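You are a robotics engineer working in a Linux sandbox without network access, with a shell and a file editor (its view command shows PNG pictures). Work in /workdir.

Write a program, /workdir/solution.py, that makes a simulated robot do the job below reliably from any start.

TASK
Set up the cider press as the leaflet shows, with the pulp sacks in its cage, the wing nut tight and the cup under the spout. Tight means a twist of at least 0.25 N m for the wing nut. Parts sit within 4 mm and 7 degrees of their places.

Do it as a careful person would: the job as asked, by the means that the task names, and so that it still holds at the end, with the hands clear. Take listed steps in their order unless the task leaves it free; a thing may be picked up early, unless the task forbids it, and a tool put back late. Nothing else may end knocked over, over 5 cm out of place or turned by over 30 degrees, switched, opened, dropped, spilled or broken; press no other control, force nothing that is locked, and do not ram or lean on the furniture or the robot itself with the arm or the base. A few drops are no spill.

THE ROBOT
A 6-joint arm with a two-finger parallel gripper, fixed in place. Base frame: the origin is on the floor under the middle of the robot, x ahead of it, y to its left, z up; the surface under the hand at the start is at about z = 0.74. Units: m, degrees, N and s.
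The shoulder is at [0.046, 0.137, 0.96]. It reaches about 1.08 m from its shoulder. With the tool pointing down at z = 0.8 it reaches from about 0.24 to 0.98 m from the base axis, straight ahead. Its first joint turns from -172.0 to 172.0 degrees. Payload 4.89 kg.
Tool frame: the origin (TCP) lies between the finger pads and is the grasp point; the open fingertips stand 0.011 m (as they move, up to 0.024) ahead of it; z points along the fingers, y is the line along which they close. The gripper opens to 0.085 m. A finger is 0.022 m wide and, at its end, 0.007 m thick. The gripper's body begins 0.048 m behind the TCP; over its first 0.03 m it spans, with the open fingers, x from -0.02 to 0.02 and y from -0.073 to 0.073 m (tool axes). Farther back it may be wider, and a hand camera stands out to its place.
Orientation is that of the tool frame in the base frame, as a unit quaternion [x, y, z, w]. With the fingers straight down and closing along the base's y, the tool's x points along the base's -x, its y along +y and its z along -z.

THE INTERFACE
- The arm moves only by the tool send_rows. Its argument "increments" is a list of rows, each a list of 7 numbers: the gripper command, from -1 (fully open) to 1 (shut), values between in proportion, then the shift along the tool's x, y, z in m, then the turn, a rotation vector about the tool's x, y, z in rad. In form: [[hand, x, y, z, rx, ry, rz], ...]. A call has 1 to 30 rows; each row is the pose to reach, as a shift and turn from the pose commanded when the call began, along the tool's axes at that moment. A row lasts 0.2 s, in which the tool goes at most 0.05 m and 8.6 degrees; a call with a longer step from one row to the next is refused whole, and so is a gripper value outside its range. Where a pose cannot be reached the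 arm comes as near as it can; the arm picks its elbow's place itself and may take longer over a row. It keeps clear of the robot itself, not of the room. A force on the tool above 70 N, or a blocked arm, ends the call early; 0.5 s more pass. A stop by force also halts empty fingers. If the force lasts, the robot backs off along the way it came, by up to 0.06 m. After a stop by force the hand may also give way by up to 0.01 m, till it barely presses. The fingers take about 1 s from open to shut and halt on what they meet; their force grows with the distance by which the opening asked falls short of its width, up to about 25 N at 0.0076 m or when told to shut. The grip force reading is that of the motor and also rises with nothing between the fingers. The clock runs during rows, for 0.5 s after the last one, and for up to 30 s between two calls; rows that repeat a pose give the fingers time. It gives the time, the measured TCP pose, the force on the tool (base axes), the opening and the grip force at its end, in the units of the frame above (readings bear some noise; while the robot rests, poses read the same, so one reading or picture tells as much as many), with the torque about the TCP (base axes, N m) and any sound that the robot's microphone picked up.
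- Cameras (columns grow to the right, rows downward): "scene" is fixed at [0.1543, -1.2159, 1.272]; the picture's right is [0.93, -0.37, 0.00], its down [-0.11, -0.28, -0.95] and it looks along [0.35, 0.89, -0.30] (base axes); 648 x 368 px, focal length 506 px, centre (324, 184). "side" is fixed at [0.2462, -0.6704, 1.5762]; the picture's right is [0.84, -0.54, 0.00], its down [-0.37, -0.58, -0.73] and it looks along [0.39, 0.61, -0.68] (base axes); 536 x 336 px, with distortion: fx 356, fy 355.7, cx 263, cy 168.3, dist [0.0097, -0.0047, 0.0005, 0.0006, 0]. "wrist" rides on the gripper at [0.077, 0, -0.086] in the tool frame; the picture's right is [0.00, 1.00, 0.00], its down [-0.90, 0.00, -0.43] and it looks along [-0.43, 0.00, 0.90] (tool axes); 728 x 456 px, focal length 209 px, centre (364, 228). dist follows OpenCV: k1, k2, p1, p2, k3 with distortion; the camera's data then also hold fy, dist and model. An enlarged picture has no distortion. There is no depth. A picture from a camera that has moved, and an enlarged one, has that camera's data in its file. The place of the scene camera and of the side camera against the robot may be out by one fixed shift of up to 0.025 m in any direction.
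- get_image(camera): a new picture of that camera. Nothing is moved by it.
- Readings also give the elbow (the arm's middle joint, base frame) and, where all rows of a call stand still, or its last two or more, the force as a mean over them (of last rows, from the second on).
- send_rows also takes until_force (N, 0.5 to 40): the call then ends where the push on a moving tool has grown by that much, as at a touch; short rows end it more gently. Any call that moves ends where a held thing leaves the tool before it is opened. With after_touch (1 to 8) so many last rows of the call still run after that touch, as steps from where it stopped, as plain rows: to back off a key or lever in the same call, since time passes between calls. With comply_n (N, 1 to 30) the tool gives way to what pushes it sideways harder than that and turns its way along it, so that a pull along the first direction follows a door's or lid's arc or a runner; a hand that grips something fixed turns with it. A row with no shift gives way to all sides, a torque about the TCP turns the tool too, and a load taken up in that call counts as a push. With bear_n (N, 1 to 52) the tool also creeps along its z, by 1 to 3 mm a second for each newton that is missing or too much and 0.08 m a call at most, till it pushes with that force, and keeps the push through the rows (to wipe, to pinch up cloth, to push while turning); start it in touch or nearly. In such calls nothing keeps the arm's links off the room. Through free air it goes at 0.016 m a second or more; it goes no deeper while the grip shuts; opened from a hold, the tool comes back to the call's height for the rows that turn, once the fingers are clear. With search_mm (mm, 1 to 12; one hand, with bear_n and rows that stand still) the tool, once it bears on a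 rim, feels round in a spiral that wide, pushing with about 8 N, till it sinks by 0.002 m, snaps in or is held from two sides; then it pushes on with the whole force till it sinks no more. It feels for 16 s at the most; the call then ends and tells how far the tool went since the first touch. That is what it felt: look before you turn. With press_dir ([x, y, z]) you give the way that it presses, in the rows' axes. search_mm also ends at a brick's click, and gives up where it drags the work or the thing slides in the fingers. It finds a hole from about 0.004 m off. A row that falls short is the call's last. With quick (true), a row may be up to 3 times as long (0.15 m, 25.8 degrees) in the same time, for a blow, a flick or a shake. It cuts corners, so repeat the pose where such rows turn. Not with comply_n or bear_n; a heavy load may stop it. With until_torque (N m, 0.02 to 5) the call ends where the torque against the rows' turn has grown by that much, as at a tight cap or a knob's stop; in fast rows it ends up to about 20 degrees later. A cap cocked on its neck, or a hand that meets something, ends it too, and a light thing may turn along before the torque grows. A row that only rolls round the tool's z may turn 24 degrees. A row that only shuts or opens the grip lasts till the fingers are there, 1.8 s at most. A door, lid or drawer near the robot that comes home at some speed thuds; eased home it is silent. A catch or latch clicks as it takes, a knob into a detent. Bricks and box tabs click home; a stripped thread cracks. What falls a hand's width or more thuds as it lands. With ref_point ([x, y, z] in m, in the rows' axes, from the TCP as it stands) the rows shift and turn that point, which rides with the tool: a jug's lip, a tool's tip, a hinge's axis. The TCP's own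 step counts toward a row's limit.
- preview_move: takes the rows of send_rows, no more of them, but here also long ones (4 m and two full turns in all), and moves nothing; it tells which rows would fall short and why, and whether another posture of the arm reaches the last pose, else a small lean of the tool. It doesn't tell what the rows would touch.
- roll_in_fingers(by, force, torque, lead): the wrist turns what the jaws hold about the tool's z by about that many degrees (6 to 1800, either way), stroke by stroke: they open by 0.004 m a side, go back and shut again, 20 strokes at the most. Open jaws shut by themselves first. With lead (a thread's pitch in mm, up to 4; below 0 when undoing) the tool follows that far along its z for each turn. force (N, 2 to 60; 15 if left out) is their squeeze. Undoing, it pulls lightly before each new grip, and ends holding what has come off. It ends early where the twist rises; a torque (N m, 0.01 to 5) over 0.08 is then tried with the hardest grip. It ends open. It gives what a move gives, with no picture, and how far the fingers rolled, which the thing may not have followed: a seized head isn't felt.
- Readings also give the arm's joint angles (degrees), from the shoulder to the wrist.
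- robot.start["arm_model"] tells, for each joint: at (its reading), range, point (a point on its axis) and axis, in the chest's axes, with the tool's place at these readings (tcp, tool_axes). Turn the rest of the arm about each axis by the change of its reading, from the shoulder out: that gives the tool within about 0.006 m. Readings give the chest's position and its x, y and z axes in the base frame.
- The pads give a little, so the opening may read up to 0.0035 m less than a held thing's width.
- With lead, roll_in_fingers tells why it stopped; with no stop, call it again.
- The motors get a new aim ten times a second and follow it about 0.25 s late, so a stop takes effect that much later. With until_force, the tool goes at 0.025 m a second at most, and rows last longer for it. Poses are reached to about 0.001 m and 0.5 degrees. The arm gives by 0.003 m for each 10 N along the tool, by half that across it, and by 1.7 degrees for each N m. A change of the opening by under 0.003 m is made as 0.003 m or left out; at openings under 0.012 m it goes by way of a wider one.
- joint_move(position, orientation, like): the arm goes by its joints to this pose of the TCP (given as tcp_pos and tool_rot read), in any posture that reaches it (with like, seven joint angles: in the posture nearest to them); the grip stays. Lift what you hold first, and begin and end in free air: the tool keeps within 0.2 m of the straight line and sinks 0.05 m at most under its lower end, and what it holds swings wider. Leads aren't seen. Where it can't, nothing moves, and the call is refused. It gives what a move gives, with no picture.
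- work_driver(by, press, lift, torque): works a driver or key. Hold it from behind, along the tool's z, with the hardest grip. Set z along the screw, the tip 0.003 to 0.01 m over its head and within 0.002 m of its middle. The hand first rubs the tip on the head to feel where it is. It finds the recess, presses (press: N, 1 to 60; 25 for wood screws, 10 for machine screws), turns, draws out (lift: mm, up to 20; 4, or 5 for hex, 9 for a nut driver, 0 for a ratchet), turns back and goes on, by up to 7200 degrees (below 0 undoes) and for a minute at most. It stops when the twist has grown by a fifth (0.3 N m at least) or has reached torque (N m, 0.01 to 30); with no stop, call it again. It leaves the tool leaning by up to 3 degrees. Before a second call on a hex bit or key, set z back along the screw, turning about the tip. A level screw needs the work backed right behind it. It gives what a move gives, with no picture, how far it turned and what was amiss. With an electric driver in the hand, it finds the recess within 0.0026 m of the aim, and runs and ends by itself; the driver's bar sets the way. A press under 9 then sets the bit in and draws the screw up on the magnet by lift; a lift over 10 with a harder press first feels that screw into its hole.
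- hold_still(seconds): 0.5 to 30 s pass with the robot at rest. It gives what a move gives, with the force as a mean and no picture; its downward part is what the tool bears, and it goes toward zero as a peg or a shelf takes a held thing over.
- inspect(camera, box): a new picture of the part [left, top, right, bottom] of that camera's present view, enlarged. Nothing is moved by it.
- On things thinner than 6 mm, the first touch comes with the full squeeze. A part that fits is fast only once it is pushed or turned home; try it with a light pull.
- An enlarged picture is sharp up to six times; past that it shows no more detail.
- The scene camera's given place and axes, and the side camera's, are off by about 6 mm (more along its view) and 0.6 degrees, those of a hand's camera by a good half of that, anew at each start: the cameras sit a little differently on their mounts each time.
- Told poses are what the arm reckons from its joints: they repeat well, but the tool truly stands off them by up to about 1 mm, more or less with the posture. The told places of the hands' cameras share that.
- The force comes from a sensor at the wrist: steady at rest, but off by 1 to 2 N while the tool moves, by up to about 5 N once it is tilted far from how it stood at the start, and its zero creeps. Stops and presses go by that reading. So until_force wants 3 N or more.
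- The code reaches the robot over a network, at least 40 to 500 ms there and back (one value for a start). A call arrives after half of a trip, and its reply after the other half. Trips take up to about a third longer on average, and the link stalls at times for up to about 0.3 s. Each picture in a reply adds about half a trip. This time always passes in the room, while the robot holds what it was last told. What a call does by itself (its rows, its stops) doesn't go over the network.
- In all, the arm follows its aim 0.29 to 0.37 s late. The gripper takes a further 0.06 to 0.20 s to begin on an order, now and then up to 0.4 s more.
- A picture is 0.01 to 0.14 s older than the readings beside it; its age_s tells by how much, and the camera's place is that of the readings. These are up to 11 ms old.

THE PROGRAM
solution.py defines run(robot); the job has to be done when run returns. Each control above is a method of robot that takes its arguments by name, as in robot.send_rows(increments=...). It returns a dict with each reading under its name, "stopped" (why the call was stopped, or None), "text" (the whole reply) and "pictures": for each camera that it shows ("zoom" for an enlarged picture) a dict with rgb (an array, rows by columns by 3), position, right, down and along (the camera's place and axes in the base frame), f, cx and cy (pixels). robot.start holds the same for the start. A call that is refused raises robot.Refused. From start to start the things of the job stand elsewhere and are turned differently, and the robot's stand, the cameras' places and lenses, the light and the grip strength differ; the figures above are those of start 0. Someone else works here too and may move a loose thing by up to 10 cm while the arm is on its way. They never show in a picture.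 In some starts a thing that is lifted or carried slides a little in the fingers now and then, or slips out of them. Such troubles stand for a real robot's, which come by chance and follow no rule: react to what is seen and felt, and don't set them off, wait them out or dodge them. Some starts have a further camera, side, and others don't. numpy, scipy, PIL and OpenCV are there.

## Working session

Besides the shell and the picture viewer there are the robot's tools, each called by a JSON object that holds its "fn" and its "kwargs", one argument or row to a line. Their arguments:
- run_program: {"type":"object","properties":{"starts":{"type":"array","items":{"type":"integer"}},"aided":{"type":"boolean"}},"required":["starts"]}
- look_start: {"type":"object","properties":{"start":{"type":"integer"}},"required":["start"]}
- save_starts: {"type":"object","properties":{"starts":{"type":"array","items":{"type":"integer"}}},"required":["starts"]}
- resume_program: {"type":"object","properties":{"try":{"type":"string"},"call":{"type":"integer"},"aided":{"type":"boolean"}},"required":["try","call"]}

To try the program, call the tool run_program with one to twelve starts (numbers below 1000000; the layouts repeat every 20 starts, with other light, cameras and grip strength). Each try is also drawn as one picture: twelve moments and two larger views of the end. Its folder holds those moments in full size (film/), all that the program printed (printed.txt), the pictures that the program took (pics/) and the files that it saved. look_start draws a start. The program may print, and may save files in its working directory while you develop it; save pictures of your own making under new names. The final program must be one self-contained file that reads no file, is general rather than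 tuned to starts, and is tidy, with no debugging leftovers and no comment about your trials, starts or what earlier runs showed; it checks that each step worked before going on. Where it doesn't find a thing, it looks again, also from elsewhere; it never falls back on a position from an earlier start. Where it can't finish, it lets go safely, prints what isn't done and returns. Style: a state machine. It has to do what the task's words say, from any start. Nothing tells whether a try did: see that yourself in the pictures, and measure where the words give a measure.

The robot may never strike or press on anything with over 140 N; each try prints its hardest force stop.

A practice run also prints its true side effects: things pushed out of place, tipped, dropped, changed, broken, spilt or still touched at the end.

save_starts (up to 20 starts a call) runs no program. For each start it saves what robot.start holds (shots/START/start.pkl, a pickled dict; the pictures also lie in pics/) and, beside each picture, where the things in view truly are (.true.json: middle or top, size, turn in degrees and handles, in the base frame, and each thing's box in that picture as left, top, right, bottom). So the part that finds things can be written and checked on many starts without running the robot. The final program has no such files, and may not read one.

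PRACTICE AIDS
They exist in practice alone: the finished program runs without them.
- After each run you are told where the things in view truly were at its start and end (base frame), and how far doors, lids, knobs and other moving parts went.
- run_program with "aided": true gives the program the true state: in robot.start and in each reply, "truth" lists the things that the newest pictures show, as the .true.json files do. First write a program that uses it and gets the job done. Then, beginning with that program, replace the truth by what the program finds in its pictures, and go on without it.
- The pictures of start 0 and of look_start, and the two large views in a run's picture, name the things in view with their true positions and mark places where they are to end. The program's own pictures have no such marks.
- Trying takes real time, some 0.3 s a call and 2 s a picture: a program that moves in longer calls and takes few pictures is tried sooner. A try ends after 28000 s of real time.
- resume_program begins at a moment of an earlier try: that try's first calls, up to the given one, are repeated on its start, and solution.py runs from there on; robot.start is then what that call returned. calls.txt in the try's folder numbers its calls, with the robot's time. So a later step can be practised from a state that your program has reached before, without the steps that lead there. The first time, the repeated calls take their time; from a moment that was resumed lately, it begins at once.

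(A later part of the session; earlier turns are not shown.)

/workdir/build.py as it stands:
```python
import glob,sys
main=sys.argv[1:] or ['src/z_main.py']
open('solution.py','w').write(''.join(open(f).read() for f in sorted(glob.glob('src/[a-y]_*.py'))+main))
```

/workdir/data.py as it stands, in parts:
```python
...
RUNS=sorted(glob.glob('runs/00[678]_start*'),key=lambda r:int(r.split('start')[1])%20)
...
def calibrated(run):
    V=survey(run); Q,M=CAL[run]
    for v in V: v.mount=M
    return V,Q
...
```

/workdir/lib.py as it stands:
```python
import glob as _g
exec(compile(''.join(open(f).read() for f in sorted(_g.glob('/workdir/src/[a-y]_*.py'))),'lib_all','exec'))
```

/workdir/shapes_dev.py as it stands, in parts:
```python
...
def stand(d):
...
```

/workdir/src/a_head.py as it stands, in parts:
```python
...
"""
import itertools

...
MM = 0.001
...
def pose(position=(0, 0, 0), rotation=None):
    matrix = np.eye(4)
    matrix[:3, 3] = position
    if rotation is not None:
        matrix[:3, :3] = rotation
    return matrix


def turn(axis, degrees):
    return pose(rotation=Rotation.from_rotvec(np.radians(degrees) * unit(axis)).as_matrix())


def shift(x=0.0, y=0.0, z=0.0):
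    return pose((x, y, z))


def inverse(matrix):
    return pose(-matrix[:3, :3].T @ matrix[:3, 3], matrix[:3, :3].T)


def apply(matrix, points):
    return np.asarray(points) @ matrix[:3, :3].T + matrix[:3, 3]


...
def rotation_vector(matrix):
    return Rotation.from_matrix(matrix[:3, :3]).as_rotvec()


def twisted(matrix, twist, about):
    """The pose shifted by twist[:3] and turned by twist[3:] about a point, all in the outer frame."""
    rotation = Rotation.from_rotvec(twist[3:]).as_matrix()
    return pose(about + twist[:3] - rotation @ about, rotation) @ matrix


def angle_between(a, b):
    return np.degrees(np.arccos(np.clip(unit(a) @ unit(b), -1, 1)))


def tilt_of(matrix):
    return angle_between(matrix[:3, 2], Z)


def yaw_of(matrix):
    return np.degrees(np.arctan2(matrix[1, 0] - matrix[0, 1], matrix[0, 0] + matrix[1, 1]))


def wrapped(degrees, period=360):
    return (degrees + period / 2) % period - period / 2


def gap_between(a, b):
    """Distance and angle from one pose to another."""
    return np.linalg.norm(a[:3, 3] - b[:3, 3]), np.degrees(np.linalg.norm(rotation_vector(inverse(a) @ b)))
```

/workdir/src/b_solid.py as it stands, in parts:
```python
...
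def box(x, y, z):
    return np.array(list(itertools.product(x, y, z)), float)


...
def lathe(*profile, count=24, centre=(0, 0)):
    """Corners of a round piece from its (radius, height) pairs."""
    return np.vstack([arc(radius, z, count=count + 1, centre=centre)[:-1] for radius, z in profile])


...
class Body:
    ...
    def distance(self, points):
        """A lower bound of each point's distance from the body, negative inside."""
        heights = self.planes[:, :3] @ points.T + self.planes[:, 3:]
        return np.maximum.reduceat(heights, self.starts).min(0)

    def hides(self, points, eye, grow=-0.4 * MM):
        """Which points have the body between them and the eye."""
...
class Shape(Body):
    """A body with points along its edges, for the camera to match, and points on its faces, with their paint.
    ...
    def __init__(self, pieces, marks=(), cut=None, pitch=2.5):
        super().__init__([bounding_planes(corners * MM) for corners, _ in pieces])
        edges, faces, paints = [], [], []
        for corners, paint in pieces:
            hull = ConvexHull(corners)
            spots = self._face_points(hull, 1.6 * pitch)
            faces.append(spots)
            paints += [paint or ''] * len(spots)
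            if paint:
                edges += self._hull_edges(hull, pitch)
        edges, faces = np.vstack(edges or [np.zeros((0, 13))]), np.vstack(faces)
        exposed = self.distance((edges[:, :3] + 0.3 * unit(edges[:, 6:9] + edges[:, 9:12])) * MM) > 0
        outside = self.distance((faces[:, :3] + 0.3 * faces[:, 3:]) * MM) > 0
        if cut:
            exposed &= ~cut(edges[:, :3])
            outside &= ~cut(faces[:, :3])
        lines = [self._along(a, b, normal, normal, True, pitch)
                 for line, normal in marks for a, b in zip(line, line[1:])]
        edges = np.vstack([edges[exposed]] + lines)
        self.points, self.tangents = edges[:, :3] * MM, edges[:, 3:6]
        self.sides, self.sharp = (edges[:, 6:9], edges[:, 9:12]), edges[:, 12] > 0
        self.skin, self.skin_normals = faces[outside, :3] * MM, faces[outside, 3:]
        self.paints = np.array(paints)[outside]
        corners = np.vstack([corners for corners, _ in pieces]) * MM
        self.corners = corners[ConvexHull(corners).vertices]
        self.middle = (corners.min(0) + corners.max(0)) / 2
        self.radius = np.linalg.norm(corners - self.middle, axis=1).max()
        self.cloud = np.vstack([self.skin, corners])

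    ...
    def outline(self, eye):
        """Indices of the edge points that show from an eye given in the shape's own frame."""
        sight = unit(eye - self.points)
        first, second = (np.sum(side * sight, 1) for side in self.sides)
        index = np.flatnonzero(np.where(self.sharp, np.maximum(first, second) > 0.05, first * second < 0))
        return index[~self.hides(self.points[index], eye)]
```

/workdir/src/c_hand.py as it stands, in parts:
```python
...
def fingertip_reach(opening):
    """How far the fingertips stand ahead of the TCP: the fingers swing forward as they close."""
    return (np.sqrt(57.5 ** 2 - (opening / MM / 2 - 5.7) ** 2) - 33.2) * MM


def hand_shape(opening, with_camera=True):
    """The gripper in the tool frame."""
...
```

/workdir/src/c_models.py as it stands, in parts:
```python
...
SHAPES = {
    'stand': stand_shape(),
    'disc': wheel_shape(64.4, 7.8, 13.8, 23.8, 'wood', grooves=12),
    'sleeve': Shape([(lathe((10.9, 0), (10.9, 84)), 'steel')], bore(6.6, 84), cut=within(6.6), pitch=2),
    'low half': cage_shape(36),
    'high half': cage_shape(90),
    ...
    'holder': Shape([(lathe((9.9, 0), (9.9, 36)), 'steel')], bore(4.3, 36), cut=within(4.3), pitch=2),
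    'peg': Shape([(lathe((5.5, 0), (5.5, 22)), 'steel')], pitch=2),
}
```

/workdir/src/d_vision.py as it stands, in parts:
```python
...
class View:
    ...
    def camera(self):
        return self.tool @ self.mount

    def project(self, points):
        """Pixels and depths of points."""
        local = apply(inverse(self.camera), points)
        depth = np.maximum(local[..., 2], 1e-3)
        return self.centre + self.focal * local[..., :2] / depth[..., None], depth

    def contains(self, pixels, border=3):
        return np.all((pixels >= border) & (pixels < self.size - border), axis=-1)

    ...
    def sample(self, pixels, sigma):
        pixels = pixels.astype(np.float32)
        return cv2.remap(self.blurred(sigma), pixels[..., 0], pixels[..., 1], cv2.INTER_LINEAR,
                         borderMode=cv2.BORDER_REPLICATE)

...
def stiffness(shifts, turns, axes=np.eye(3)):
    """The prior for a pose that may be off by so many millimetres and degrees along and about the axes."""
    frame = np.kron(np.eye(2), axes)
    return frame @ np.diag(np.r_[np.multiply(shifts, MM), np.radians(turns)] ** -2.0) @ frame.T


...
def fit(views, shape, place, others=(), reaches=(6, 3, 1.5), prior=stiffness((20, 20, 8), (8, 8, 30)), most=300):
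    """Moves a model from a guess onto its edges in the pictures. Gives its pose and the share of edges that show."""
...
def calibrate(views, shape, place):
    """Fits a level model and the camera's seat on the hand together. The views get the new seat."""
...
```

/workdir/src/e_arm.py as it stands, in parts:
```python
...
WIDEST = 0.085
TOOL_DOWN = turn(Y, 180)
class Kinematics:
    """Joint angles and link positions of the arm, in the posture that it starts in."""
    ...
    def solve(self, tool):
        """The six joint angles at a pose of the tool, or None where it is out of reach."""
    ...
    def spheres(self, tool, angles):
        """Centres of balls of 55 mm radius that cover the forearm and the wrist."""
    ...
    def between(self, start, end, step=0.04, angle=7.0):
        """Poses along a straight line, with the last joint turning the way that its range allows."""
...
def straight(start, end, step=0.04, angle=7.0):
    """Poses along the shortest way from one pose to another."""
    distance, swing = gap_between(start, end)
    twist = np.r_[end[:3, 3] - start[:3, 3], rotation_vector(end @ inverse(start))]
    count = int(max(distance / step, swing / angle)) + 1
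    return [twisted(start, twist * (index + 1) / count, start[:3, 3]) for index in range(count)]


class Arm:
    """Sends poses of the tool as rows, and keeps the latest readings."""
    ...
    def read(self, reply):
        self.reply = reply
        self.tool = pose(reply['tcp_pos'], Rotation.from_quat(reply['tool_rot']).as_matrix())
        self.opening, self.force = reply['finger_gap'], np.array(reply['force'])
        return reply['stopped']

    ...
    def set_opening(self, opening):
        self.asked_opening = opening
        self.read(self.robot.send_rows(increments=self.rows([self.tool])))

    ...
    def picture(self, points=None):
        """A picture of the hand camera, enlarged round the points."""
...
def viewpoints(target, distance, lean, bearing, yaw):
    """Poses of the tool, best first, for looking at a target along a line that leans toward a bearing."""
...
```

View /workdir/v/a.png

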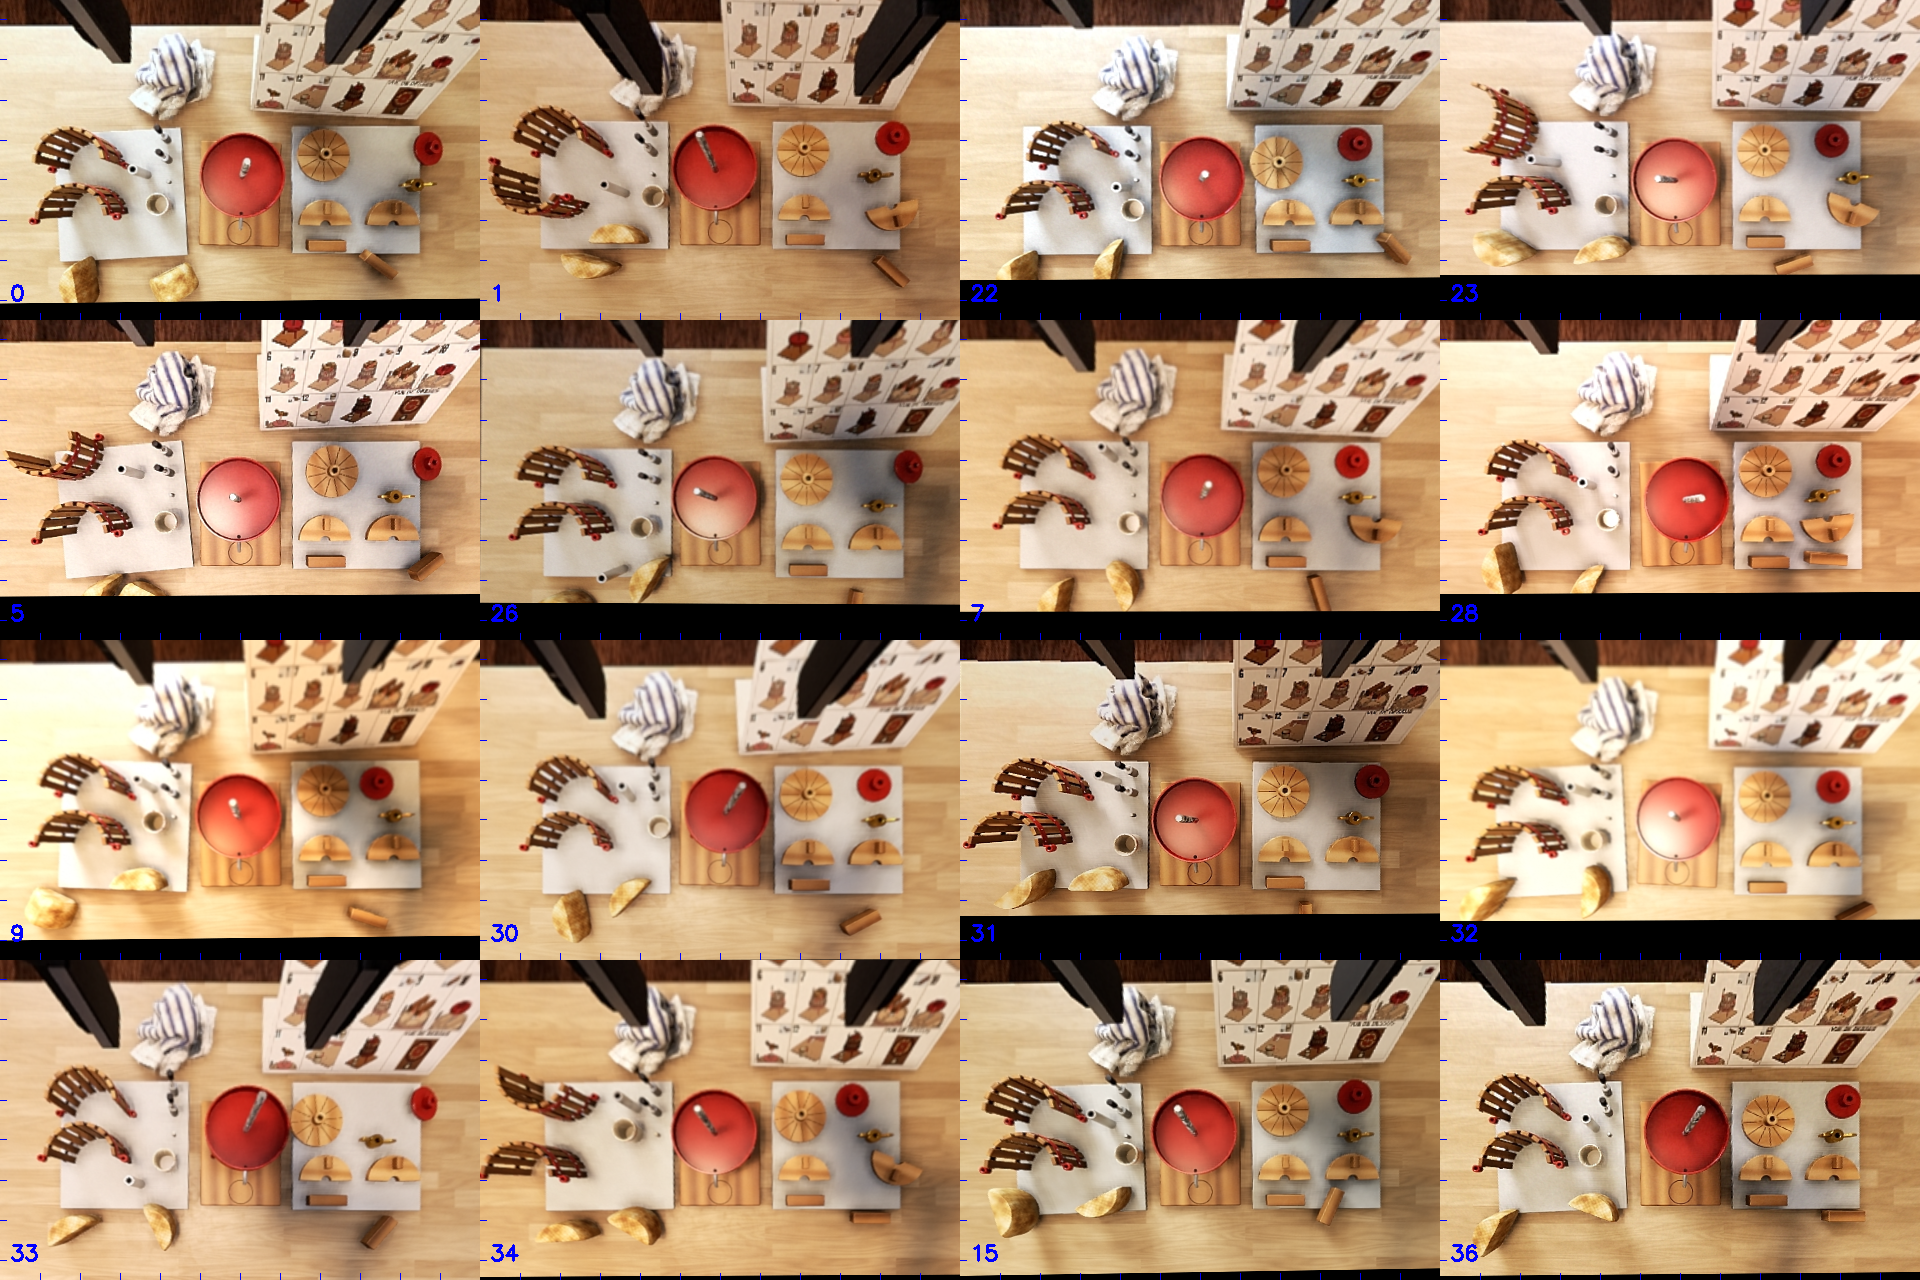

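```bash
cd /workdir && cat > t5.py <<'EOF'
from data import *
np.set_printoptions(precision=1,suppress=True,linewidth=160)
for run in RUNS:
    V,Q=calibrated(run); O=shift(*Q[:3,3]); line=run.split('start')[1]+' '
    for side,W,c in ((-1,V[6:9],(-.025,-.29)),(1,V[9:12],(-.035,.295))):
        best=[]
        for h in (158,159,160):
            S=Shape([(box((-h,h),(-h,h),(0,12)),'mat')],pitch=5)
            P,sc=fit(W,S,O@shift(*c),reaches=(25,12,5,2),prior=stiffness((30,30,.5),(.05,.05,5)))
            best.append((sc,h,P))
        sc,h,P=max(best,key=lambda a:a[0])
        line+=f"{(P[:3,3]-Q[:3,3])/MM} {yaw_of(P):.1f} {h} {sc:.2f} | "
    # leaflet plane sweep
    best=(-1,)
    u,w=np.meshgrid(np.arange(-.4,-.08,.003),np.arange(.01,.13,.003))
    for foot in np.arange(.14,.2,.004):
      for lean in range(10,60,3):
       for yaw in (-4,-2,0,2,4):
        pts=np.stack([w*np.sin(np.radians(lean)),u+.25,w*np.cos(np.radians(lean))],-1)
        pts=apply(O@shift(foot,-.25)@turn(Z,yaw),pts)
        a=[];ok=True
        for v in (V[6],V[7],V[8]):
            p,_=v.project(pts); a.append(v.sample(p,1.5).mean(-1)); ok=ok&v.contains(p)
        if ok.sum()<500: continue
        c=np.corrcoef([x[ok] for x in a]); c=(c.sum()-3)/6
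        if c>best[0]: best=(round(c,2),round(foot,3),lean,yaw)
    print(line,*best)
EOF
time python3 t5.py
```

```text
0 [ -23.2 -289.6   -1.5] -0.0 160 0.73 | [-34.4 300.5  -2.1] 3.1 160 0.61 |  0.99 0.164 28 -2
1 [ -11.6 -290.4   -2.2] -0.1 160 0.70 | [-12.4 290.9  -0. ] -0.1 159 0.57 |  0.99 0.184 28 -2
22 [ -23.  -297.5   -1.5] 0.4 160 0.72 | [-21.9 283.   -1.3] 0.4 160 0.55 |  0.99 0.172 31 0
23 [ -11.8 -289.1   -1.2] 0.2 160 0.76 | [-11.7 290.5  -0.8] 0.1 160 0.51 |  0.99 0.172 34 -2
5 [ -12.2 -288.6    0.2] 0.2 159 0.73 | [-21.7 290.8  -0. ] 5.2 159 0.63 |  0.99 0.184 28 2
26 [ -31.7 -297.4   -1.3] -0.2 160 0.73 | [-32.5 282.2   0.5] -0.2 159 0.53 |  0.99 0.152 31 2
7 [ -11.8 -289.    -1. ] -0.2 160 0.71 | [-12.  290.8  -1.3] -0.2 160 0.54 |  0.99 0.168 31 -2
28 [ -12.5 -293.6   -1. ] 0.2 160 0.79 | [-13.3 285.7  -1.5] 0.1 160 0.53 |  0.99 0.172 31 0
9 [ -10.7 -287.4    0.3] 0.7 160 0.64 | [ -6.8 288.   -0.3] -2.2 160 0.47 |  0.98 0.176 31 4
30 [ -23.1 -295.    -1.1] 0.1 160 0.78 | [-23.3 285.3   1. ] 0.1 159 0.50 |  0.99 0.176 28 4
31 [ -11.4 -289.    -2. ] -0.3 160 0.73 | [-12.8 289.2  -0.7] -0.3 159 0.49 |  0.99 0.188 28 2
32 [ -25.3 -294.    -0.8] 0.1 160 0.72 | [-24.9 299.2   1. ] 2.9 159 0.45 |  0.99 0.172 31 0
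33 [ -11.2 -289.8   -1.6] -0.4 160 0.73 | [-13.1 290.1   0.3] -0.3 159 0.61 |  0.99 0.172 28 0
34 [ -11.8 -289.4   -0.8] 0.2 160 0.73 | [-12.3 277.9   1.4] 0.8 159 0.64 |  0.99 0.184 28 -2
15 [ -12.1 -289.2   -1.4] 0.4 160 0.79 | [-18.7 301.8   0.7] 2.3 159 0.48 |  0.99 0.188 31 2
36 [ -11.9 -289.1   -2.1] 0.1 160 0.83 | [-16.6 300.2  -0.2] 2.6 159 0.57 |  0.99 0.184 28 0
37 [ -14.4 -290.3   -0.9] 0.3 160 0.78 | [-14.2 289.1   0.6] 0.3 159 0.58 |  0.99 0.184 31 0
38 [ -11.8 -288.7   -0.4] 0.1 160 0.81 | [-11.5 290.7  -0.9] 0.1 160 0.53 |  1.0 0.164 31 0
39 [ -39.1 -295.4   -1.7] -0.2 160 0.80 | [-39.1 284.4  -1.8] -0.1 160 0.61 |  0.99 0.164 28 0
real	0m30.551s
user	0m30.812s
sys	0m0.228s
```

```bash
cd /workdir
python3 - <<'EOF'
s=open('src/b_solid.py').read()
s=s.replace('''        self.corners = corners[ConvexHull(corners).vertices]
        self.middle = (corners.min(0) + corners.max(0)) / 2
''','''        self.vertices, self.corners = corners, corners[ConvexHull(corners).vertices]
        self.bounds = np.array([corners.min(0), corners.max(0)])
        self.middle = self.bounds.mean(0)
''')
open('src/b_solid.py','w').write(s)
s=open('src/c_models.py').read()
s=s.replace('''    'peg': Shape([(lathe((5.5, 0), (5.5, 22)), 'steel')], pitch=2),
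''','''    'peg': Shape([(lathe((5.5, 0), (5.5, 22)), 'steel')], pitch=2),
    'mat': Shape([(box((-160, 160), (-160, 160), (0, 11)), 'mat')], pitch=5),
    'table': Shape([(box((-900, 900), (-900, 900), (-50, 0)), None)], pitch=200),
    'leaflet': Shape([(np.vstack([box((175, 450), (-210, 280), (0,)), box((335, 450), (-210, 280), (300,))]), None)],
                     pitch=50),
    'cloth': Shape([(np.vstack([box((165, 400), (-280, 30), (0,)), box((205, 400), (-280, 30), (90,))]), None)],
                   pitch=50),
''')
open('src/c_models.py','w').write(s)
EOF
cat > src/f_world.py <<'EOF'


# ---------------------------------------------------------------------------------------------------------------
# What stands where
# ---------------------------------------------------------------------------------------------------------------

BULKY = ('table', 'mat', 'leaflet', 'cloth')
SPINDLE_TIP = 247 * MM


class Thing:
    def __init__(self, kind, place):
        self.kind, self.shape, self.place = kind, SHAPES[kind], place
        self.step = None

    @property
    def middle(self):
        return apply(self.place, self.shape.middle)

    @property
    def corners(self):
        return apply(self.place, self.shape.corners)


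class World:
    """The stand, the fixtures round it and the parts, each with its latest known pose."""

    def __init__(self, stand):
        self.stand = Thing('stand', stand)
        self.table = stand[2, 3]
        self.things = [self.stand, Thing('table', stand)]

    def of_kind(self, *kinds):
        return [thing for thing in self.things if thing.kind in kinds]

    def bodies(self, *ignored):
        """What may hide a part from the camera."""
        return [(thing.shape, thing.place) for thing in self.things if thing not in ignored and thing.kind not in BULKY]

    def clearance(self, shape, place, ignored=(), far=20 * MM):
        """The distance from a body to the nearest thing, up to a limit."""
        nearest, back, middle = far, inverse(place), apply(place, shape.middle)
        for thing in self.things:
            if thing in ignored or np.linalg.norm(thing.middle - middle) > thing.shape.radius + shape.radius + nearest:
                continue
            if thing.kind in BULKY:
                distances = thing.shape.distance(apply(inverse(thing.place) @ place, shape.vertices))
            else:
                points = apply(back @ thing.place, thing.shape.cloud)
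                near = np.all((points > shape.bounds[0] - nearest) & (points < shape.bounds[1] + nearest), axis=1)
                distances = shape.distance(points[near]) if near.any() else [nearest]
            nearest = min(nearest, np.min(distances))
        return nearest

    def overhung(self, shape, place, ignored=(), margin=0.5 * MM):
        """Whether a body would meet something on its way straight up."""
        back, middle = inverse(place), apply(place, shape.middle)
        floor = apply(place, shape.corners)[:, 2].min()
        for thing in self.things:
            if thing not in ignored and thing.kind not in BULKY:
                points = apply(thing.place, thing.shape.cloud)
                points = points[(points[:, 2] > floor) & (np.hypot(*(points - middle)[:, :2].T) < shape.radius)]
                if len(points) and shape.hides(apply(back, points), apply(back, middle - 100 * Z), margin).any():
                    return True
        return False

    def arm_clearance(self, centres):
        return min(thing.shape.distance(apply(inverse(thing.place), centres)).min() for thing in self.things
                   if thing.kind in BULKY or np.linalg.norm(centres - thing.middle, axis=1).min()
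                   < thing.shape.radius + 0.08) - 55 * MM
EOF
cat > src/g_plan.py <<'EOF'


# ---------------------------------------------------------------------------------------------------------------
# Choosing grasps and ways
# ---------------------------------------------------------------------------------------------------------------

def round_pinches(width, floor, cost=0.0):
    return [((0, 0, floor), yaw, width, cost) for yaw in range(0, 180, 15)]


def slat_pinches():
    return [(apply(turn(Z, angle), (69.8, 0, 76)), angle, 7.6, (angle / 35) ** 2) for angle in range(-80, 81, 20)]


# Where each part may be pinched, in its own frame: the fingertips' lowest point, the yaw of the line along which
# they close, the width there and a cost.
PINCHES = {
    'disc': round_pinches(27.6, 9.5),
    'sleeve': round_pinches(21.8, 66),
    'low half': slat_pinches(),
    'high half': slat_pinches(),
    'pin': round_pinches(13.4, 73),
    'sack': [((37.6, y, 53), 0, 43.8, 0) for y in (-23, 23)],
    'plank': [((42.2, 0, 16), 90, 13.6, 0)],
    'block': [((x, 0, 17.5), 90, 25.6, 0) for x in (-20, 20)],
    'plate': round_pinches(31.2, 8.5),
    'nut': [((0, 0, 5), 0, 31.6, 0)],
    'cup': round_pinches(50.5, 26),
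}
SPARE_TO_TAKE, SPARE_TO_LEAVE = 14 * MM, 6 * MM


class Grasp:
    """The tool's pose in a part's frame, and the part's width between the pads."""

    def __init__(self, tool, width, cost=0.0):
        self.tool, self.width, self.cost = tool, width, cost

    def opening(self, spare):
        return min(self.width + spare, WIDEST)


@functools.cache
def grasps_of(kind):
    """Each pinch with the hand leaning by various angles, as far as the part itself leaves room."""
    grasps = []
    for (floor, yaw, width, cost), lean, flip in itertools.product(PINCHES[kind], range(-80, 81, 10), (90, -90)):
        rise = 6 * np.cos(np.radians(lean)) + 11 * abs(np.sin(np.radians(lean)))
        tool = (shift(*(np.add(floor, (0, 0, rise)) * MM)) @ turn(Z, yaw + flip) @ turn(Y, lean) @ TOOL_DOWN
                @ shift(z=6 * MM - fingertip_reach(width * MM)))
        points = apply(inverse(tool), SHAPES[kind].cloud)
        if all(hand_shape(opening).distance(points).min() > 0.8 * MM
               for opening in ((width + 4) * MM, min(width * MM + SPARE_TO_TAKE, WIDEST))):
            grasps.append(Grasp(tool, width * MM, cost))
    return grasps


def lean_of(tool):
    return angle_between(tool[:3, 2], -Z)


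class Planner:
    """Judges poses of the hand against the world, and finds free ways between them."""

    OVER_PARTS = 0.135

    def __init__(self, world, kinematics):
        self.world, self.kinematics = world, kinematics

    def raised(self, tool, opening, height, load=None):
        """The pose straight above in which neither the hand nor its load, a (thing, grasp), is lower than a height."""
        lowest = apply(tool, hand_shape(opening).corners)[:, 2].min()
        if load:
            lowest = min(lowest, apply(tool @ inverse(load[1].tool), load[0].shape.corners)[:, 2].min())
        return shift(z=max(0.0, height - lowest)) @ tool

    def safe_height(self, tool):
        """How high the hand and its load have to rise from here before they go across."""
        near_stand = np.hypot(*(tool[:2, 3] - self.world.stand.place[:2, 3])) < 0.11
        return self.world.table + (SPINDLE_TIP + 20 * MM if near_stand else self.OVER_PARTS)

    def reach_cost(self, tool):
        """What a pose costs the arm; without end where it is out of reach or a link comes near something."""
        angles = self.kinematics.solve(tool)
        if angles is None or self.world.arm_clearance(self.kinematics.spheres(tool, angles)) < 10 * MM:
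            return np.inf
        return (20 / angles[2]) ** 4 + (angles[5] / 170) ** 6

    def stop_cost(self, tool, thing, grasp, spare, limit=np.inf, least=1.0 * MM):
        """What it costs to take or leave a part here, coming and going straight from above."""
        cost = (lean_of(tool) / 35) ** 2
        hand = hand_shape(grasp.opening(spare))
        if cost >= limit or lean_of(tool) > 75 or (cost := cost + self.reach_cost(tool)) >= limit:
            return np.inf
        room = min(self.world.clearance(shape, tool, [thing]) for shape in (hand, hand_shape(grasp.width)))
        if room < least or (cost := cost + 12 * MM / room) >= limit or self.world.overhung(hand, tool, [thing]):
            return np.inf
        return cost + self.reach_cost(self.raised(tool, grasp.width, self.safe_height(tool), (thing, grasp)))

    def best_goal(self, thing, grasp, goals, start, limit=np.inf):
        """The cheapest of the goals for a part that is held with this grasp, and its cost."""
        best, roll = None, self.kinematics.roll(start)
        for goal in goals:
            tool = goal @ grasp.tool
            cost = abs(self.kinematics.roll(tool) - roll) / 400
            cost += self.stop_cost(tool, thing, grasp, SPARE_TO_LEAVE, limit - cost)
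            if cost < limit:
                best, limit = goal, cost
        return best, limit

    def transfers(self, thing, goals, banned=()):
        """The cheapest grasp that is free where the part lies and at one of its goals, with that goal."""
        picks = []
        for grasp in grasps_of(thing.kind):
            tool = thing.place @ grasp.tool
            if grasp not in banned and abs(tool[2, 1]) < 0.45:
                picks.append((grasp.cost + (lean_of(tool) / 35) ** 2
                              + min(lean_of(goal @ grasp.tool) / 35 for goal in goals) ** 2, grasp, tool))
        best, limit = None, np.inf
        for bound, grasp, tool in sorted(picks, key=lambda pick: pick[0]):
            if bound + 1.2 >= limit:
                break
            cost = grasp.cost + self.stop_cost(tool, thing, grasp, SPARE_TO_TAKE, limit - grasp.cost - 0.6, 2 * MM)
            if cost < limit:
                goal, rest = self.best_goal(thing, grasp, goals, tool, limit - cost)
                if goal is not None:
                    best, limit = (grasp, goal), cost + rest
        return best

    def free(self, tool, opening, load, margin=12 * MM):
        ignored = [load[0]] if load else []
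        return (self.reach_cost(tool) < np.inf
                and self.world.clearance(hand_shape(opening), tool, ignored, margin) >= margin
                and (not load or self.world.clearance(load[0].shape, tool @ inverse(load[1].tool), ignored, margin)
                     >= margin))

    def crossings(self, start, end, load):
        """Ways across: with a load kept as level as it is, else by the shortest swing of the wrist."""
        if load:
            yaw = yaw_of(end @ inverse(start))
            for angle in (yaw, yaw - np.copysign(360, yaw)):
                upright = pose(end[:3, 3], (turn(Z, -angle) @ end)[:3, :3])
                count = int(max(gap_between(start, upright)[0] / 0.04, (abs(angle) + gap_between(start, upright)[1]) / 7))
                twist = np.r_[end[:3, 3] - start[:3, 3], rotation_vector(upright @ inverse(start))]
                path = [twisted(start, share * twist, start[:3, 3]) for share in np.linspace(0, 1, count + 2)[1:]]
                path = [twisted(tool, np.r_[0, 0, 0, 0, 0, np.radians(angle) * (index + 1) / len(path)], tool[:3, 3])
                        for index, tool in enumerate(path)]
                if np.all(abs(np.diff([self.kinematics.roll(tool) for tool in [start] + path])) < 90):
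                    yield path
        yield self.kinematics.between(start, end)

    def route(self, start, end, opening, load=None):
        """A free way that goes up, across and down, or None."""
        for extra_start, extra_end in sorted(itertools.product((0, 0.05, 0.1, 0.16), repeat=2), key=sum):
            first = self.raised(start, opening, self.safe_height(start) + extra_start, load)
            last = self.raised(end, opening, self.safe_height(end) + extra_end, load)
            if self.reach_cost(first) + self.reach_cost(last) < np.inf:
                for path in self.crossings(first, last, load):
                    if all(self.free(tool, opening, load) for tool in path):
                        return [straight(start, first), path, straight(last, end)]
        return None
EOF
sed -i 's/^import itertools$/import functools\nimport itertools/' src/a_head.py
cat > src/h_steps.py <<'EOF'


# ---------------------------------------------------------------------------------------------------------------
# The leaflet
# ---------------------------------------------------------------------------------------------------------------

class Step:
    """A part and its seat in the stand's frame. It sits equally well in so many turns about its own axis.

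    drop: how far above the seat it is let go, because the fingers do not fit into the cage beside it.
    """

    def __init__(self, name, kind, position, yaw=0, turns=1, drop=0):
        self.name, self.kind, self.turns, self.drop = name, kind, turns, drop * MM
        self.seat = shift(*np.multiply(position, MM)) @ turn(Z, yaw)

    def seats(self, stand):
        return [stand @ self.seat @ turn(Z, 360 * index / self.turns) for index in range(self.turns)]


def leaflet():
    return [Step('drain disc', 'disc', (0, 0, 91.7), turns=12),
            Step('spindle sleeve', 'sleeve', (0, 0, 115.5), turns=12),
            Step('low-eyed cage half', 'low half', (0, 0, 91.7)),
            Step('high-eyed cage half', 'high half', (0, 0, 91.7), 180),
            Step('left cage pin', 'pin', (0, 86.8, 113.2), turns=12),
            Step('right cage pin', 'pin', (0, -86.8, 113.2), turns=12),
            Step('far pulp sack', 'sack', (0, 0, 99.5), drop=42),
            Step('near pulp sack', 'sack', (0, 0, 99.5), 180, drop=42),
            Step('far plank', 'plank', (0, 0, 169.5)),
            Step('near plank', 'plank', (0, 0, 169.5), 180),
            Step('left block', 'block', (0, 26.4, 183.7), turns=2),
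            Step('right block', 'block', (0, -26.4, 183.7), turns=2),
            Step('thrust plate', 'plate', (0, 0, 209.5), turns=12),
            Step('wing nut', 'nut', (0, 0, 231.3), turns=12),
            Step('cup', 'cup', (-129.4, 0, 15.3), turns=12)]
EOF
cat > t6.py <<'EOF'
from data import *
import sys
np.set_printoptions(precision=1,suppress=True,linewidth=160)
GT=pickle.load(open('gt.pkl','rb'))
t=time.time()
print({k:len(grasps_of(k)) for k in PINCHES},time.time()-t)
def world_of(run):
    V,Q=calibrated(run); W=World(Q)
    for side,vs in ((-1,V[6:9]),(1,V[9:12])):
        P,sc=fit(vs,SHAPES['mat'],Q@shift(-.02,side*.29),reaches=(25,12,5,2),prior=stiffness((30,30,.01),(.05,.05,5)))
        W.things+=[Thing('mat',P),Thing('leaflet' if side<0 else 'cloth',P)]
    for n,P,sc,x in GT[run]:
        if n=='pin':
            P=shift(*x['centre'][:2],.752)
            W.things.append(Thing('holder',P))
        W.things.append(Thing(n,P))
    return W
for run in RUNS[int(sys.argv[1]):int(sys.argv[2])]:
    s=int(run.split('start')[1])%20
    K=Kinematics(pickle.load(open(f'shots/{s}/start.pkl','rb')))
    W=world_of(run); PL=Planner(W,K); line=f'{s}: '; t=time.time()
    for st in leaflet():
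        th=[x for x in W.of_kind(st.kind) if x.step is None][0]
        goals=[shift(z=st.drop)@g for g in st.seats(W.stand.place)]
        r=PL.transfers(th,goals)
        if r:
            g,goal=r; a,b=th.place@g.tool,goal@g.tool
            ro=PL.route(a,b,g.width,(th,g))
            line+=f"{st.kind[:4]} {lean_of(a):.0f}/{W.clearance(hand_shape(g.opening(SPARE_TO_TAKE)),a,[th])/MM:.0f}/{W.clearance(hand_shape(g.opening(SPARE_TO_LEAVE)),b,[th])/MM:.0f}{'' if ro else ' NOROUTE'} "
        else: line+=f'{st.kind[:4]} NONE '
        th.place=st.seats(W.stand.place)[0]; th.step=st
    print(line,round(time.time()-t))
EOF
(python3 t6.py 0 10 > /tmp/a.txt &  python3 t6.py 10 20 > /tmp/b.txt; wait); cat /tmp/a.txt /tmp/b.txt
```

```text
Still running in the background as job /tmp/bash_jobs.1000/c3684b0f1437 (pid 2171).
```

```bash
cat /tmp/a.txt /tmp/b.txt; ps aux --sort=-%cpu | head -5 | cut -c1-150; kill -- -$(cat /tmp/bash_jobs.1000/c3684b0f1437/pid); env | grep -i thread
```

```text
USER       PID %CPU %MEM    VSZ   RSS TTY      STAT START   TIME COMMAND
root         1  0.3  0.3  65424 13452 ?        S<Ll 13:41   0:11 /process_api --firecracker-init --addr 0.0.0.0:2024 --max-ws-buffer-size 32768 --bloc
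root      2187  0.2  0.0      0     0 ?        I    14:36   0:01 [kdamond.0]
```

```bash
cd /workdir && sed -i 's/^        th.place=st.seats/        if len(sys.argv)>3: print(line[-30:],round(time.time()-t,1),flush=True)\n        th.place=st.seats/' t6.py && OPENBLAS_NUM_THREADS=1 timeout 100 python3 -u t6.py 0 1 v
```

```text
{'disc': 408, 'sleeve': 408, 'low half': 112, 'high half': 68, 'pin': 408, 'sack': 60, 'plank': 34, 'block': 64, 'plate': 408, 'nut': 34, 'cup': 408} 2.6080164909362793
0: disc 40/12/7  9.8
0: disc 40/12/7 slee 0/20/7  13.4
12/7 slee 0/20/7 low  10/20/8  13.6
0/7 low  10/20/8 high 10/20/8  13.8
20/8 high 10/20/8 pin 30/17/5  19.5
/20/8 pin 30/17/5 pin 30/20/5  24.7
30/17/5 pin 30/20/5 sack NONE  24.7
0/20/5 sack NONE sack 13/20/3  25.0
NONE sack 13/20/3 plan 1/17/8  25.1
/20/3 plan 1/17/8 plan 0/17/8  25.3
17/8 plan 0/17/8 bloc 23/20/3  25.6
7/8 bloc 23/20/3 bloc 29/20/3  25.9
0/3 bloc 29/20/3 plat 12/10/9  28.7
9/20/3 plat 12/10/9 nut 1/8/6  29.1
2/10/9 nut 1/8/6 cup 10/20/15  32.4
0: disc 40/12/7 slee 0/20/7 low  10/20/8 high 10/20/8 pin 30/17/5 pin 30/20/5 sack NONE sack 13/20/3 plan 1/17/8 plan 0/17/8 bloc 23/20/3 bloc 29/20/3 plat 12/10/9 nut 1/8/6 cup 10/20/15  32
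```

```bash
cd /workdir && python3 - <<'EOF'
s=open('src/g_plan.py').read()
s=s.replace('''    def best_goal(self, thing, grasp, goals, start, limit=np.inf):
        """The cheapest of the goals for a part that is held with this grasp, and its cost."""
        best, roll = None, self.kinematics.roll(start)
        for goal in goals:
            tool = goal @ grasp.tool
            cost = abs(self.kinematics.roll(tool) - roll) / 400
            cost += self.stop_cost(tool, thing, grasp, SPARE_TO_LEAVE, limit - cost)
            if cost < limit:
''','''    def best_goal(self, thing, grasp, goals, start, limit=np.inf, known=None):
        """The cheapest of the goals for a part that is held with this grasp, and its cost."""
        best, roll, known = None, self.kinematics.roll(start), {} if known is None else known
        for goal in goals:
            tool = goal @ grasp.tool
            key = (tool.round(4) + 0.0).tobytes()
            if key not in known:
                known[key] = self.stop_cost(tool, thing, grasp, SPARE_TO_LEAVE)
            cost = known[key] + abs(self.kinematics.roll(tool) - roll) / 400
            if cost < limit:
''')
s=s.replace('''        best, limit = None, np.inf
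        for bound''','''        best, limit, known = None, np.inf, {}
        for bound''')
s=s.replace("self.best_goal(thing, grasp, goals, tool, limit - cost)","self.best_goal(thing, grasp, goals, tool, limit - cost, known)")
s=s.replace('''            if bound + 1.2 >= limit:
                break
''','''            if bound + 1.2 >= limit or best and bound > first_bound + 1.5:
                break
''')
s=s.replace('''                if goal is not None:
                    best, limit = (grasp, goal), cost + rest
''','''                if goal is not None:
                    first_bound = first_bound if best else bound
                    best, limit = (grasp, goal), cost + rest
''')
s=s.replace("best, limit, known = None, np.inf, {}","best, limit, first_bound, known = None, np.inf, 0, {}")
open('src/g_plan.py','w').write(s)
s=open('src/h_steps.py').read()
s=s.replace('''    drop: how far above the seat it is let go, because the fingers do not fit into the cage beside it.
    """

    def __init__(self, name, kind, position, yaw=0, turns=1, drop=0):
        self.name, self.kind, self.turns, self.drop = name, kind, turns, drop * MM
''','''    drop: how far above the seat it is let go, because the fingers do not fit into the cage beside it.
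    aside: how far from the seat, along the stand's x, it comes down before it is moved in.
    """

    def __init__(self, name, kind, position, yaw=0, turns=1, drop=0, aside=0):
        self.name, self.kind, self.turns, self.drop, self.aside = name, kind, turns, drop * MM, aside * MM
''')
s=s.replace("'low half', (0, 0, 91.7)),","'low half', (0, 0, 91.7), aside=3),").replace("'high half', (0, 0, 91.7), 180),","'high half', (0, 0, 91.7), 180, aside=-2),").replace("(-129.4, 0, 15.3), turns=12)","(-129.4, 0, 15.3), turns=12, aside=-25)")
open('src/h_steps.py','w').write(s)
EOF
cat > src/z_main.py <<'EOF'


# ---------------------------------------------------------------------------------------------------------------
# The job
# ---------------------------------------------------------------------------------------------------------------

class Trouble(Exception):
    """Something that keeps a state from going on."""


class Job:
    """A state machine: each state is a method that returns the next one."""

    def __init__(self, robot):
        self.robot, self.arm = robot, Arm(robot)
        self.steps = leaflet()
        self.world = self.planner = None
        self.step = self.part = self.grasp = self.goal = self.load = None
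        self.views = []

    def run(self):
        state = self.find_stand
        while state:
            state = state()

    # Moving and looking

    def follow(self, path, **options):
        stopped = self.arm.follow(path, **options)
        if stopped or gap_between(self.arm.tool, path[-1])[0] > 8 * MM:
            raise Trouble(f'the arm was stopped: {stopped or "out of reach"}')

    def go(self, tool):
        legs = self.planner.route(self.arm.tool, tool, self.arm.opening, self.load)
        if legs is None:
            raise Trouble('there is no free way')
        for leg in legs:
            if max(np.divide(gap_between(self.arm.tool, leg[-1]), (2 * MM, 1))) > 1:
                self.follow(leg)

    def settle_at(self, tool):
        for _ in range(3):
            if max(np.divide(gap_between(self.arm.tool, tool), (0.3 * MM, 0.25))) > 1:
                self.follow([tool])

    def look(self, points, distance, lean, bearing, yaw=0):
        """A picture of the points from the best free viewpoint of this kind, or None."""
        for tool in viewpoints((points.min(0) + points.max(0)) / 2, distance, lean, bearing, yaw):
            if self.planner.free(tool, self.arm.opening, None, 30 * MM):
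                self.go(tool)
                return self.arm.picture(points)
        return None

    def look_closely(self, points, distance=0.27):
        side = 1 if self.arm.tool[1, 3] < points[:, 1].mean() else -1
        views = [self.look(points, distance, 24, 65 * sign) for sign in (side, -side)]
        return [view for view in views if view]

    def surroundings(self, thing, margin=25 * MM):
        corners = thing.corners
        return box(*np.c_[corners.min(0) - margin, corners.max(0) + margin])

    def refit(self, thing, views, **options):
        thing.place, support = fit(views, thing.shape, thing.place, self.world.bodies(thing), **options)
        return support

    # States

    def find_stand(self):
        arm = self.arm
        self.follow(arm.kinematics.between(arm.tool, shift(*arm.tool[:2, 3], 1.2) @ TOOL_DOWN))
        self.follow(arm.kinematics.between(arm.tool, shift(0.68, 0.07, 1.22) @ TOOL_DOWN))
        stand = self.spot_stand(arm.picture())
        self.world = World(stand)
        self.planner = Planner(self.world, arm.kinematics)
        points = apply(stand, box((-0.17, 0.11), (-0.11, 0.11), (0, 0.25)))
        views = [self.look(points, 0.38, *angles)
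                 for angles in ((38, 0, 0), (35, 80, 90), (8, 0, 150), (8, 0, 0), (30, -70, -90))]
        stand, arm.mount, support = calibrate([view for view in views if view], SHAPES['stand'], stand)
        self.world = World(stand)
        self.planner = Planner(self.world, arm.kinematics)
        return self.survey

    def survey(self):
        stand = self.world.stand.place
        for side in (-1, 1):
            middle = stand @ shift(-0.02, 0.29 * side)
            points = apply(middle, box((-0.33, 0.23), (-0.22, 0.22), (0.02,)))
            views = [self.look(points, 0.5, lean, bearing, -90) for lean, bearing in ((18, 80), (25, 0), (18, -80))]
            views = [view for view in views if view]
            mat, _ = fit(views, SHAPES['mat'], middle, reaches=(25, 12, 5, 2),
                         prior=stiffness((30, 30, 0.01), (0.05, 0.05, 5)))
            self.world.things += [Thing('mat', mat), Thing('leaflet' if side < 0 else 'cloth', mat)]
            self.detect_all(views, side)
        return self.next_step

    def next_step(self):
        done = {thing.step for thing in self.world.things}
        self.step = next((step for step in self.steps if step not in done), None)
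        return self.find_part if self.step else None

    def goals(self):
        return [shift(z=self.step.drop) @ seat for seat in self.step.seats(self.world.stand.place)]

    def find_part(self):
        self.part = next(thing for thing in self.world.of_kind(self.step.kind) if thing.step is None)
        self.views = self.look_closely(self.surroundings(self.part))
        self.refit(self.part, self.views)
        return self.take

    def take(self):
        arm, part = self.arm, self.part
        plan = self.planner.transfers(part, self.goals())
        if plan is None:
            raise Trouble('there is no free grasp')
        self.grasp, self.goal = plan
        arm.asked_opening = self.grasp.opening(SPARE_TO_TAKE)
        tool = part.place @ self.grasp.tool
        self.go(shift(z=part.corners[:, 2].max() + 0.045 - tool[2, 3]) @ tool)
        self.refit(part, self.views + [arm.picture(self.surroundings(part))], reaches=(3, 1.5))
        tool = part.place @ self.grasp.tool
        self.settle_at(shift(z=part.corners[:, 2].max() + 0.035 - tool[2, 3]) @ tool)
        self.follow(straight(arm.tool, tool, 5 * MM), until_force=6)
        self.settle_at(tool)
        arm.set_opening(0)
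        if abs(arm.opening - self.grasp.width) > 6 * MM:
            raise Trouble('the fingers did not close on the part')
        self.load = part, self.grasp
        self.follow(straight(arm.tool, shift(z=0.04) @ arm.tool, 10 * MM))
        return self.carry

    def measure_hold(self):
        """Finds how the part really sits in the fingers."""
        part, tool = self.part, self.arm.tool
        part.place = tool @ inverse(self.grasp.tool)
        view = self.arm.picture(self.surroundings(part, 8 * MM))
        prior = stiffness((3, 0.7, 3), (1.5, 5, 2), tool[:3, :3])
        part.place, support = fit([view], part.shape, part.place, prior=prior, reaches=(4, 2, 1))
        self.grasp = Grasp(inverse(part.place) @ tool, self.grasp.width)
        self.load = part, self.grasp
        return support

    def entry(self):
        """The part's pose over its goal where it is still well clear of everything."""
        place = shift(*self.step.aside * self.world.stand.place[:3, 0]) @ self.goal
        height = 0.2
        while height > 0.012 and self.world.clearance(self.part.shape, shift(z=height - 0.004) @ place,
                                                      [self.part]) > 7 * MM:
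            height -= 0.004
        return shift(z=height) @ place

    def carry(self):
        self.go(self.entry() @ self.grasp.tool)
        self.measure_hold()
        return self.set_down

    def set_down(self):
        arm, step = self.arm, self.step
        self.settle_at(self.entry() @ self.grasp.tool)
        tool = self.goal @ self.grasp.tool
        aside = shift(*step.aside * self.world.stand.place[:3, 0])
        self.follow(straight(arm.tool, shift(z=3 * MM) @ aside @ tool, 5 * MM), until_force=5)
        self.settle_at(shift(z=3 * MM) @ tool)
        if not step.drop:
            arm.follow(straight(arm.tool, shift(z=-2.5 * MM) @ tool, 0.8 * MM), until_force=3)
        arm.set_opening(self.grasp.opening(SPARE_TO_LEAVE))
        self.part.place, self.load = shift(z=-step.drop) @ self.goal, None
        self.follow(straight(arm.tool, shift(z=0.03) @ arm.tool, 10 * MM))
        return self.check

    def check(self):
        self.arm.asked_opening = WIDEST
        self.views = self.look_closely(self.surroundings(self.part))
        self.refit(self.part, self.views, reaches=(4, 2, 1))
        self.part.step = self.step
        return self.next_step


def run(robot):
    Job(robot).run()
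EOF
cat > dev/common.py <<'EOF'


# ---- development only ----
import time, json, pickle, traceback
np.set_printoptions(precision=1, suppress=True, linewidth=200)
LOG = open('log.txt', 'w')
def log(*a):
    print(*a, file=LOG, flush=True)
TNAMES={'apple pulp sack':'sack','cage pin':'pin','cider cup':'cup','cider press stand':'stand','drain disc':'disc','half moon plank':'plank','high eyed cage half':'high half','low eyed cage half':'low half','pressing block':'block','spindle sleeve':'sleeve','thrust plate':'plate','wing nut':'nut'}
class Proxy:
    def __init__(self, robot):
        self._r=robot; self.start=robot.start; self.Refused=robot.Refused; self.n=0; self.truth=list(robot.start.get('truth') or []); self.last=[]; self.t=0
    def __getattr__(self, name):
        f=getattr(self._r,name)
        def call(**k):
            self.n+=1
            r=f(**k)
            if r.get('truth'): self.last=r['truth']
            if 'tcp_pos' in r:
                self.t=r['t']
                o={a:b for a,b in k.items() if a!='increments'}
                extra=' '.join(l for l in r['text'].split('\n') if not any(l.startswith(p) for p in ('t:','tcp_pos','tool_rot','force','wrist_torque','finger_gap','gripper_force','joint','elbow','chest','truth')))
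                log(f"  #{self.n} t{r['t']:.0f} {name[:4]}{len(k.get('increments',[]))} {o or ''} p{np.array(r['tcp_pos'])/MM} F{np.array(r['force'])} T{np.round(r['wrist_torque'],2).tolist()} gap{r['finger_gap']/MM:.1f} g{r['gripper_force']:.0f} {r['stopped'] or ''} {extra[:300]}")
            return r
        return call
def truth_guesses(x):
    n=TNAMES[x['name']]; s=SHAPES[n]; t=x['tilt']; out=[]
    if n=='sack' and t>45:
        Rs=[turn(Z,yaw)@b for b in (turn(Y,-90),turn(Y,90)) for yaw in range(0,180,15)]
    else:
        Rs=[turn(turn(Z,a)[:3,0],t if t>=3 else 0)@turn(Z,x['yaw']+90) for a in ([0] if t<3 else range(0,360,30))]
    return n,[shift(*(np.array(x['centre'])-apply(R,s.middle)))@R for R in Rs]
def overlay(view,items):
    im=view.rgb[:,:,::-1].copy()
    for shape,place,col in items:
        i=shape.outline(apply(inverse(place),view.camera[:3,3]))
        px,_=view.project(apply(place,shape.points[i]))
        for p in px:
            if view.contains(p): cv2.circle(im,tuple((p+.5).astype(int).tolist()),1,col,-1)
    return im
def rel(a,b):
    """b relative to a, printed"""
    d=inverse(a)@b
    return f"{d[:3,3]/MM} {np.degrees(rotation_vector(d))}"
EOF
cat > dev/aided.py <<'EOF'
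class Dev(Job):
    STOP=None
    def spot_stand(self, view):
        st=[x for x in self.robot.truth if 'stand' in x['name']][0]
        return shift(*st['centre'][:2],.74)@turn(Z,st['yaw']+90)@shift(.0325)
    def detect_all(self, views, side):
        for x in self.robot.truth:
            if x['name'] not in TNAMES: continue
            n,G=truth_guesses(x)
            if n=='stand' or (x['centre'][1]-self.world.stand.place[1,3])*side<0: continue
            P,sc=max((fit(views,SHAPES[n],g,reaches=(6,3),most=120) for g in G),key=lambda a:a[1])
            if n=='pin':
                P=G[0]; self.world.things.append(Thing('holder',fit(views,SHAPES['holder'],shift(*x['centre'][:2],.751),prior=stiffness((5,5,.5),(.1,.1,1)))[0]))
            self.world.things.append(Thing(n,P))
    def refit(self, thing, views, **o):
        before=thing.place
        sc=super().refit(thing,views,**o)
        tr=[x for x in self.robot.last if TNAMES.get(x['name'])==thing.kind]
        x=min(tr,key=lambda x:np.linalg.norm(x['centre']-thing.middle)) if tr else None
        log(f'  fit {thing.kind} sup {sc:.2f} moved {rel(before,thing.place)} tilt {tilt_of(thing.place):.1f}', x and f"| vs truth {(thing.middle-x['centre'])/MM} yaw {wrapped(yaw_of(thing.place)-x['yaw']-90):.1f} tilt {x['tilt']}")
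        cv2.imwrite(f'fit_{self.robot.n:03d}.jpg',np.hstack([overlay(v,[(thing.shape,thing.place,(0,255,0))]) for v in views]))
        return sc
    def measure_hold(self):
        before=self.grasp.tool
        pic=self.arm.picture; keep=[]
        self.arm.picture=lambda *a: (keep.append(pic(*a)),keep[-1])[1]
        sc=super().measure_hold(); del self.arm.picture
        m=self.part.shape.middle
        tr=[x for x in self.robot.last if TNAMES.get(x['name'])==self.part.kind]
        x=min(tr,key=lambda x:np.linalg.norm(x['centre']-self.part.middle)) if tr else None
        log(f'  hold sup {sc:.2f} shift(tool) {(apply(inverse(self.grasp.tool),m)-apply(inverse(before),m))/MM} turn {np.degrees(rotation_vector(inverse(self.grasp.tool)@before))}', x and f"| vs truth {(self.part.middle-x['centre'])/MM} tilt {tilt_of(self.part.place):.1f}/{x['tilt']}")
        cv2.imwrite(f'hold_{self.robot.n:03d}.jpg',overlay(keep[-1],[(self.part.shape,self.part.place,(0,255,0))]))
        return sc
    def run(self, state=None):
        state=state or self.find_stand
        while state:
            log(f'== {state.__name__} {self.step and self.step.name} #{self.robot.n} t{self.robot.t:.0f}')
            if self.STOP and self.step and (state.__name__,self.step.kind)==self.STOP: 
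                pickle.dump(dict(mount=self.arm.mount,things=[(t.kind,t.place,t.step and t.step.name) for t in self.world.things],grasp=(self.grasp.tool,self.grasp.width),goal=self.goal),open('state.pkl','wb'))
                break
            state=state()
def run(robot):
    job=Dev(Proxy(robot)); job.STOP=('set_down','nut')
    try: job.run()
    except Exception:
        log(traceback.format_exc()); print(job.step and job.step.name, traceback.format_exc()[-300:])
EOF
python3 build.py src/z_main.py dev/common.py dev/aided.py && python3 -c "import solution"
```

```text
(no output)
```

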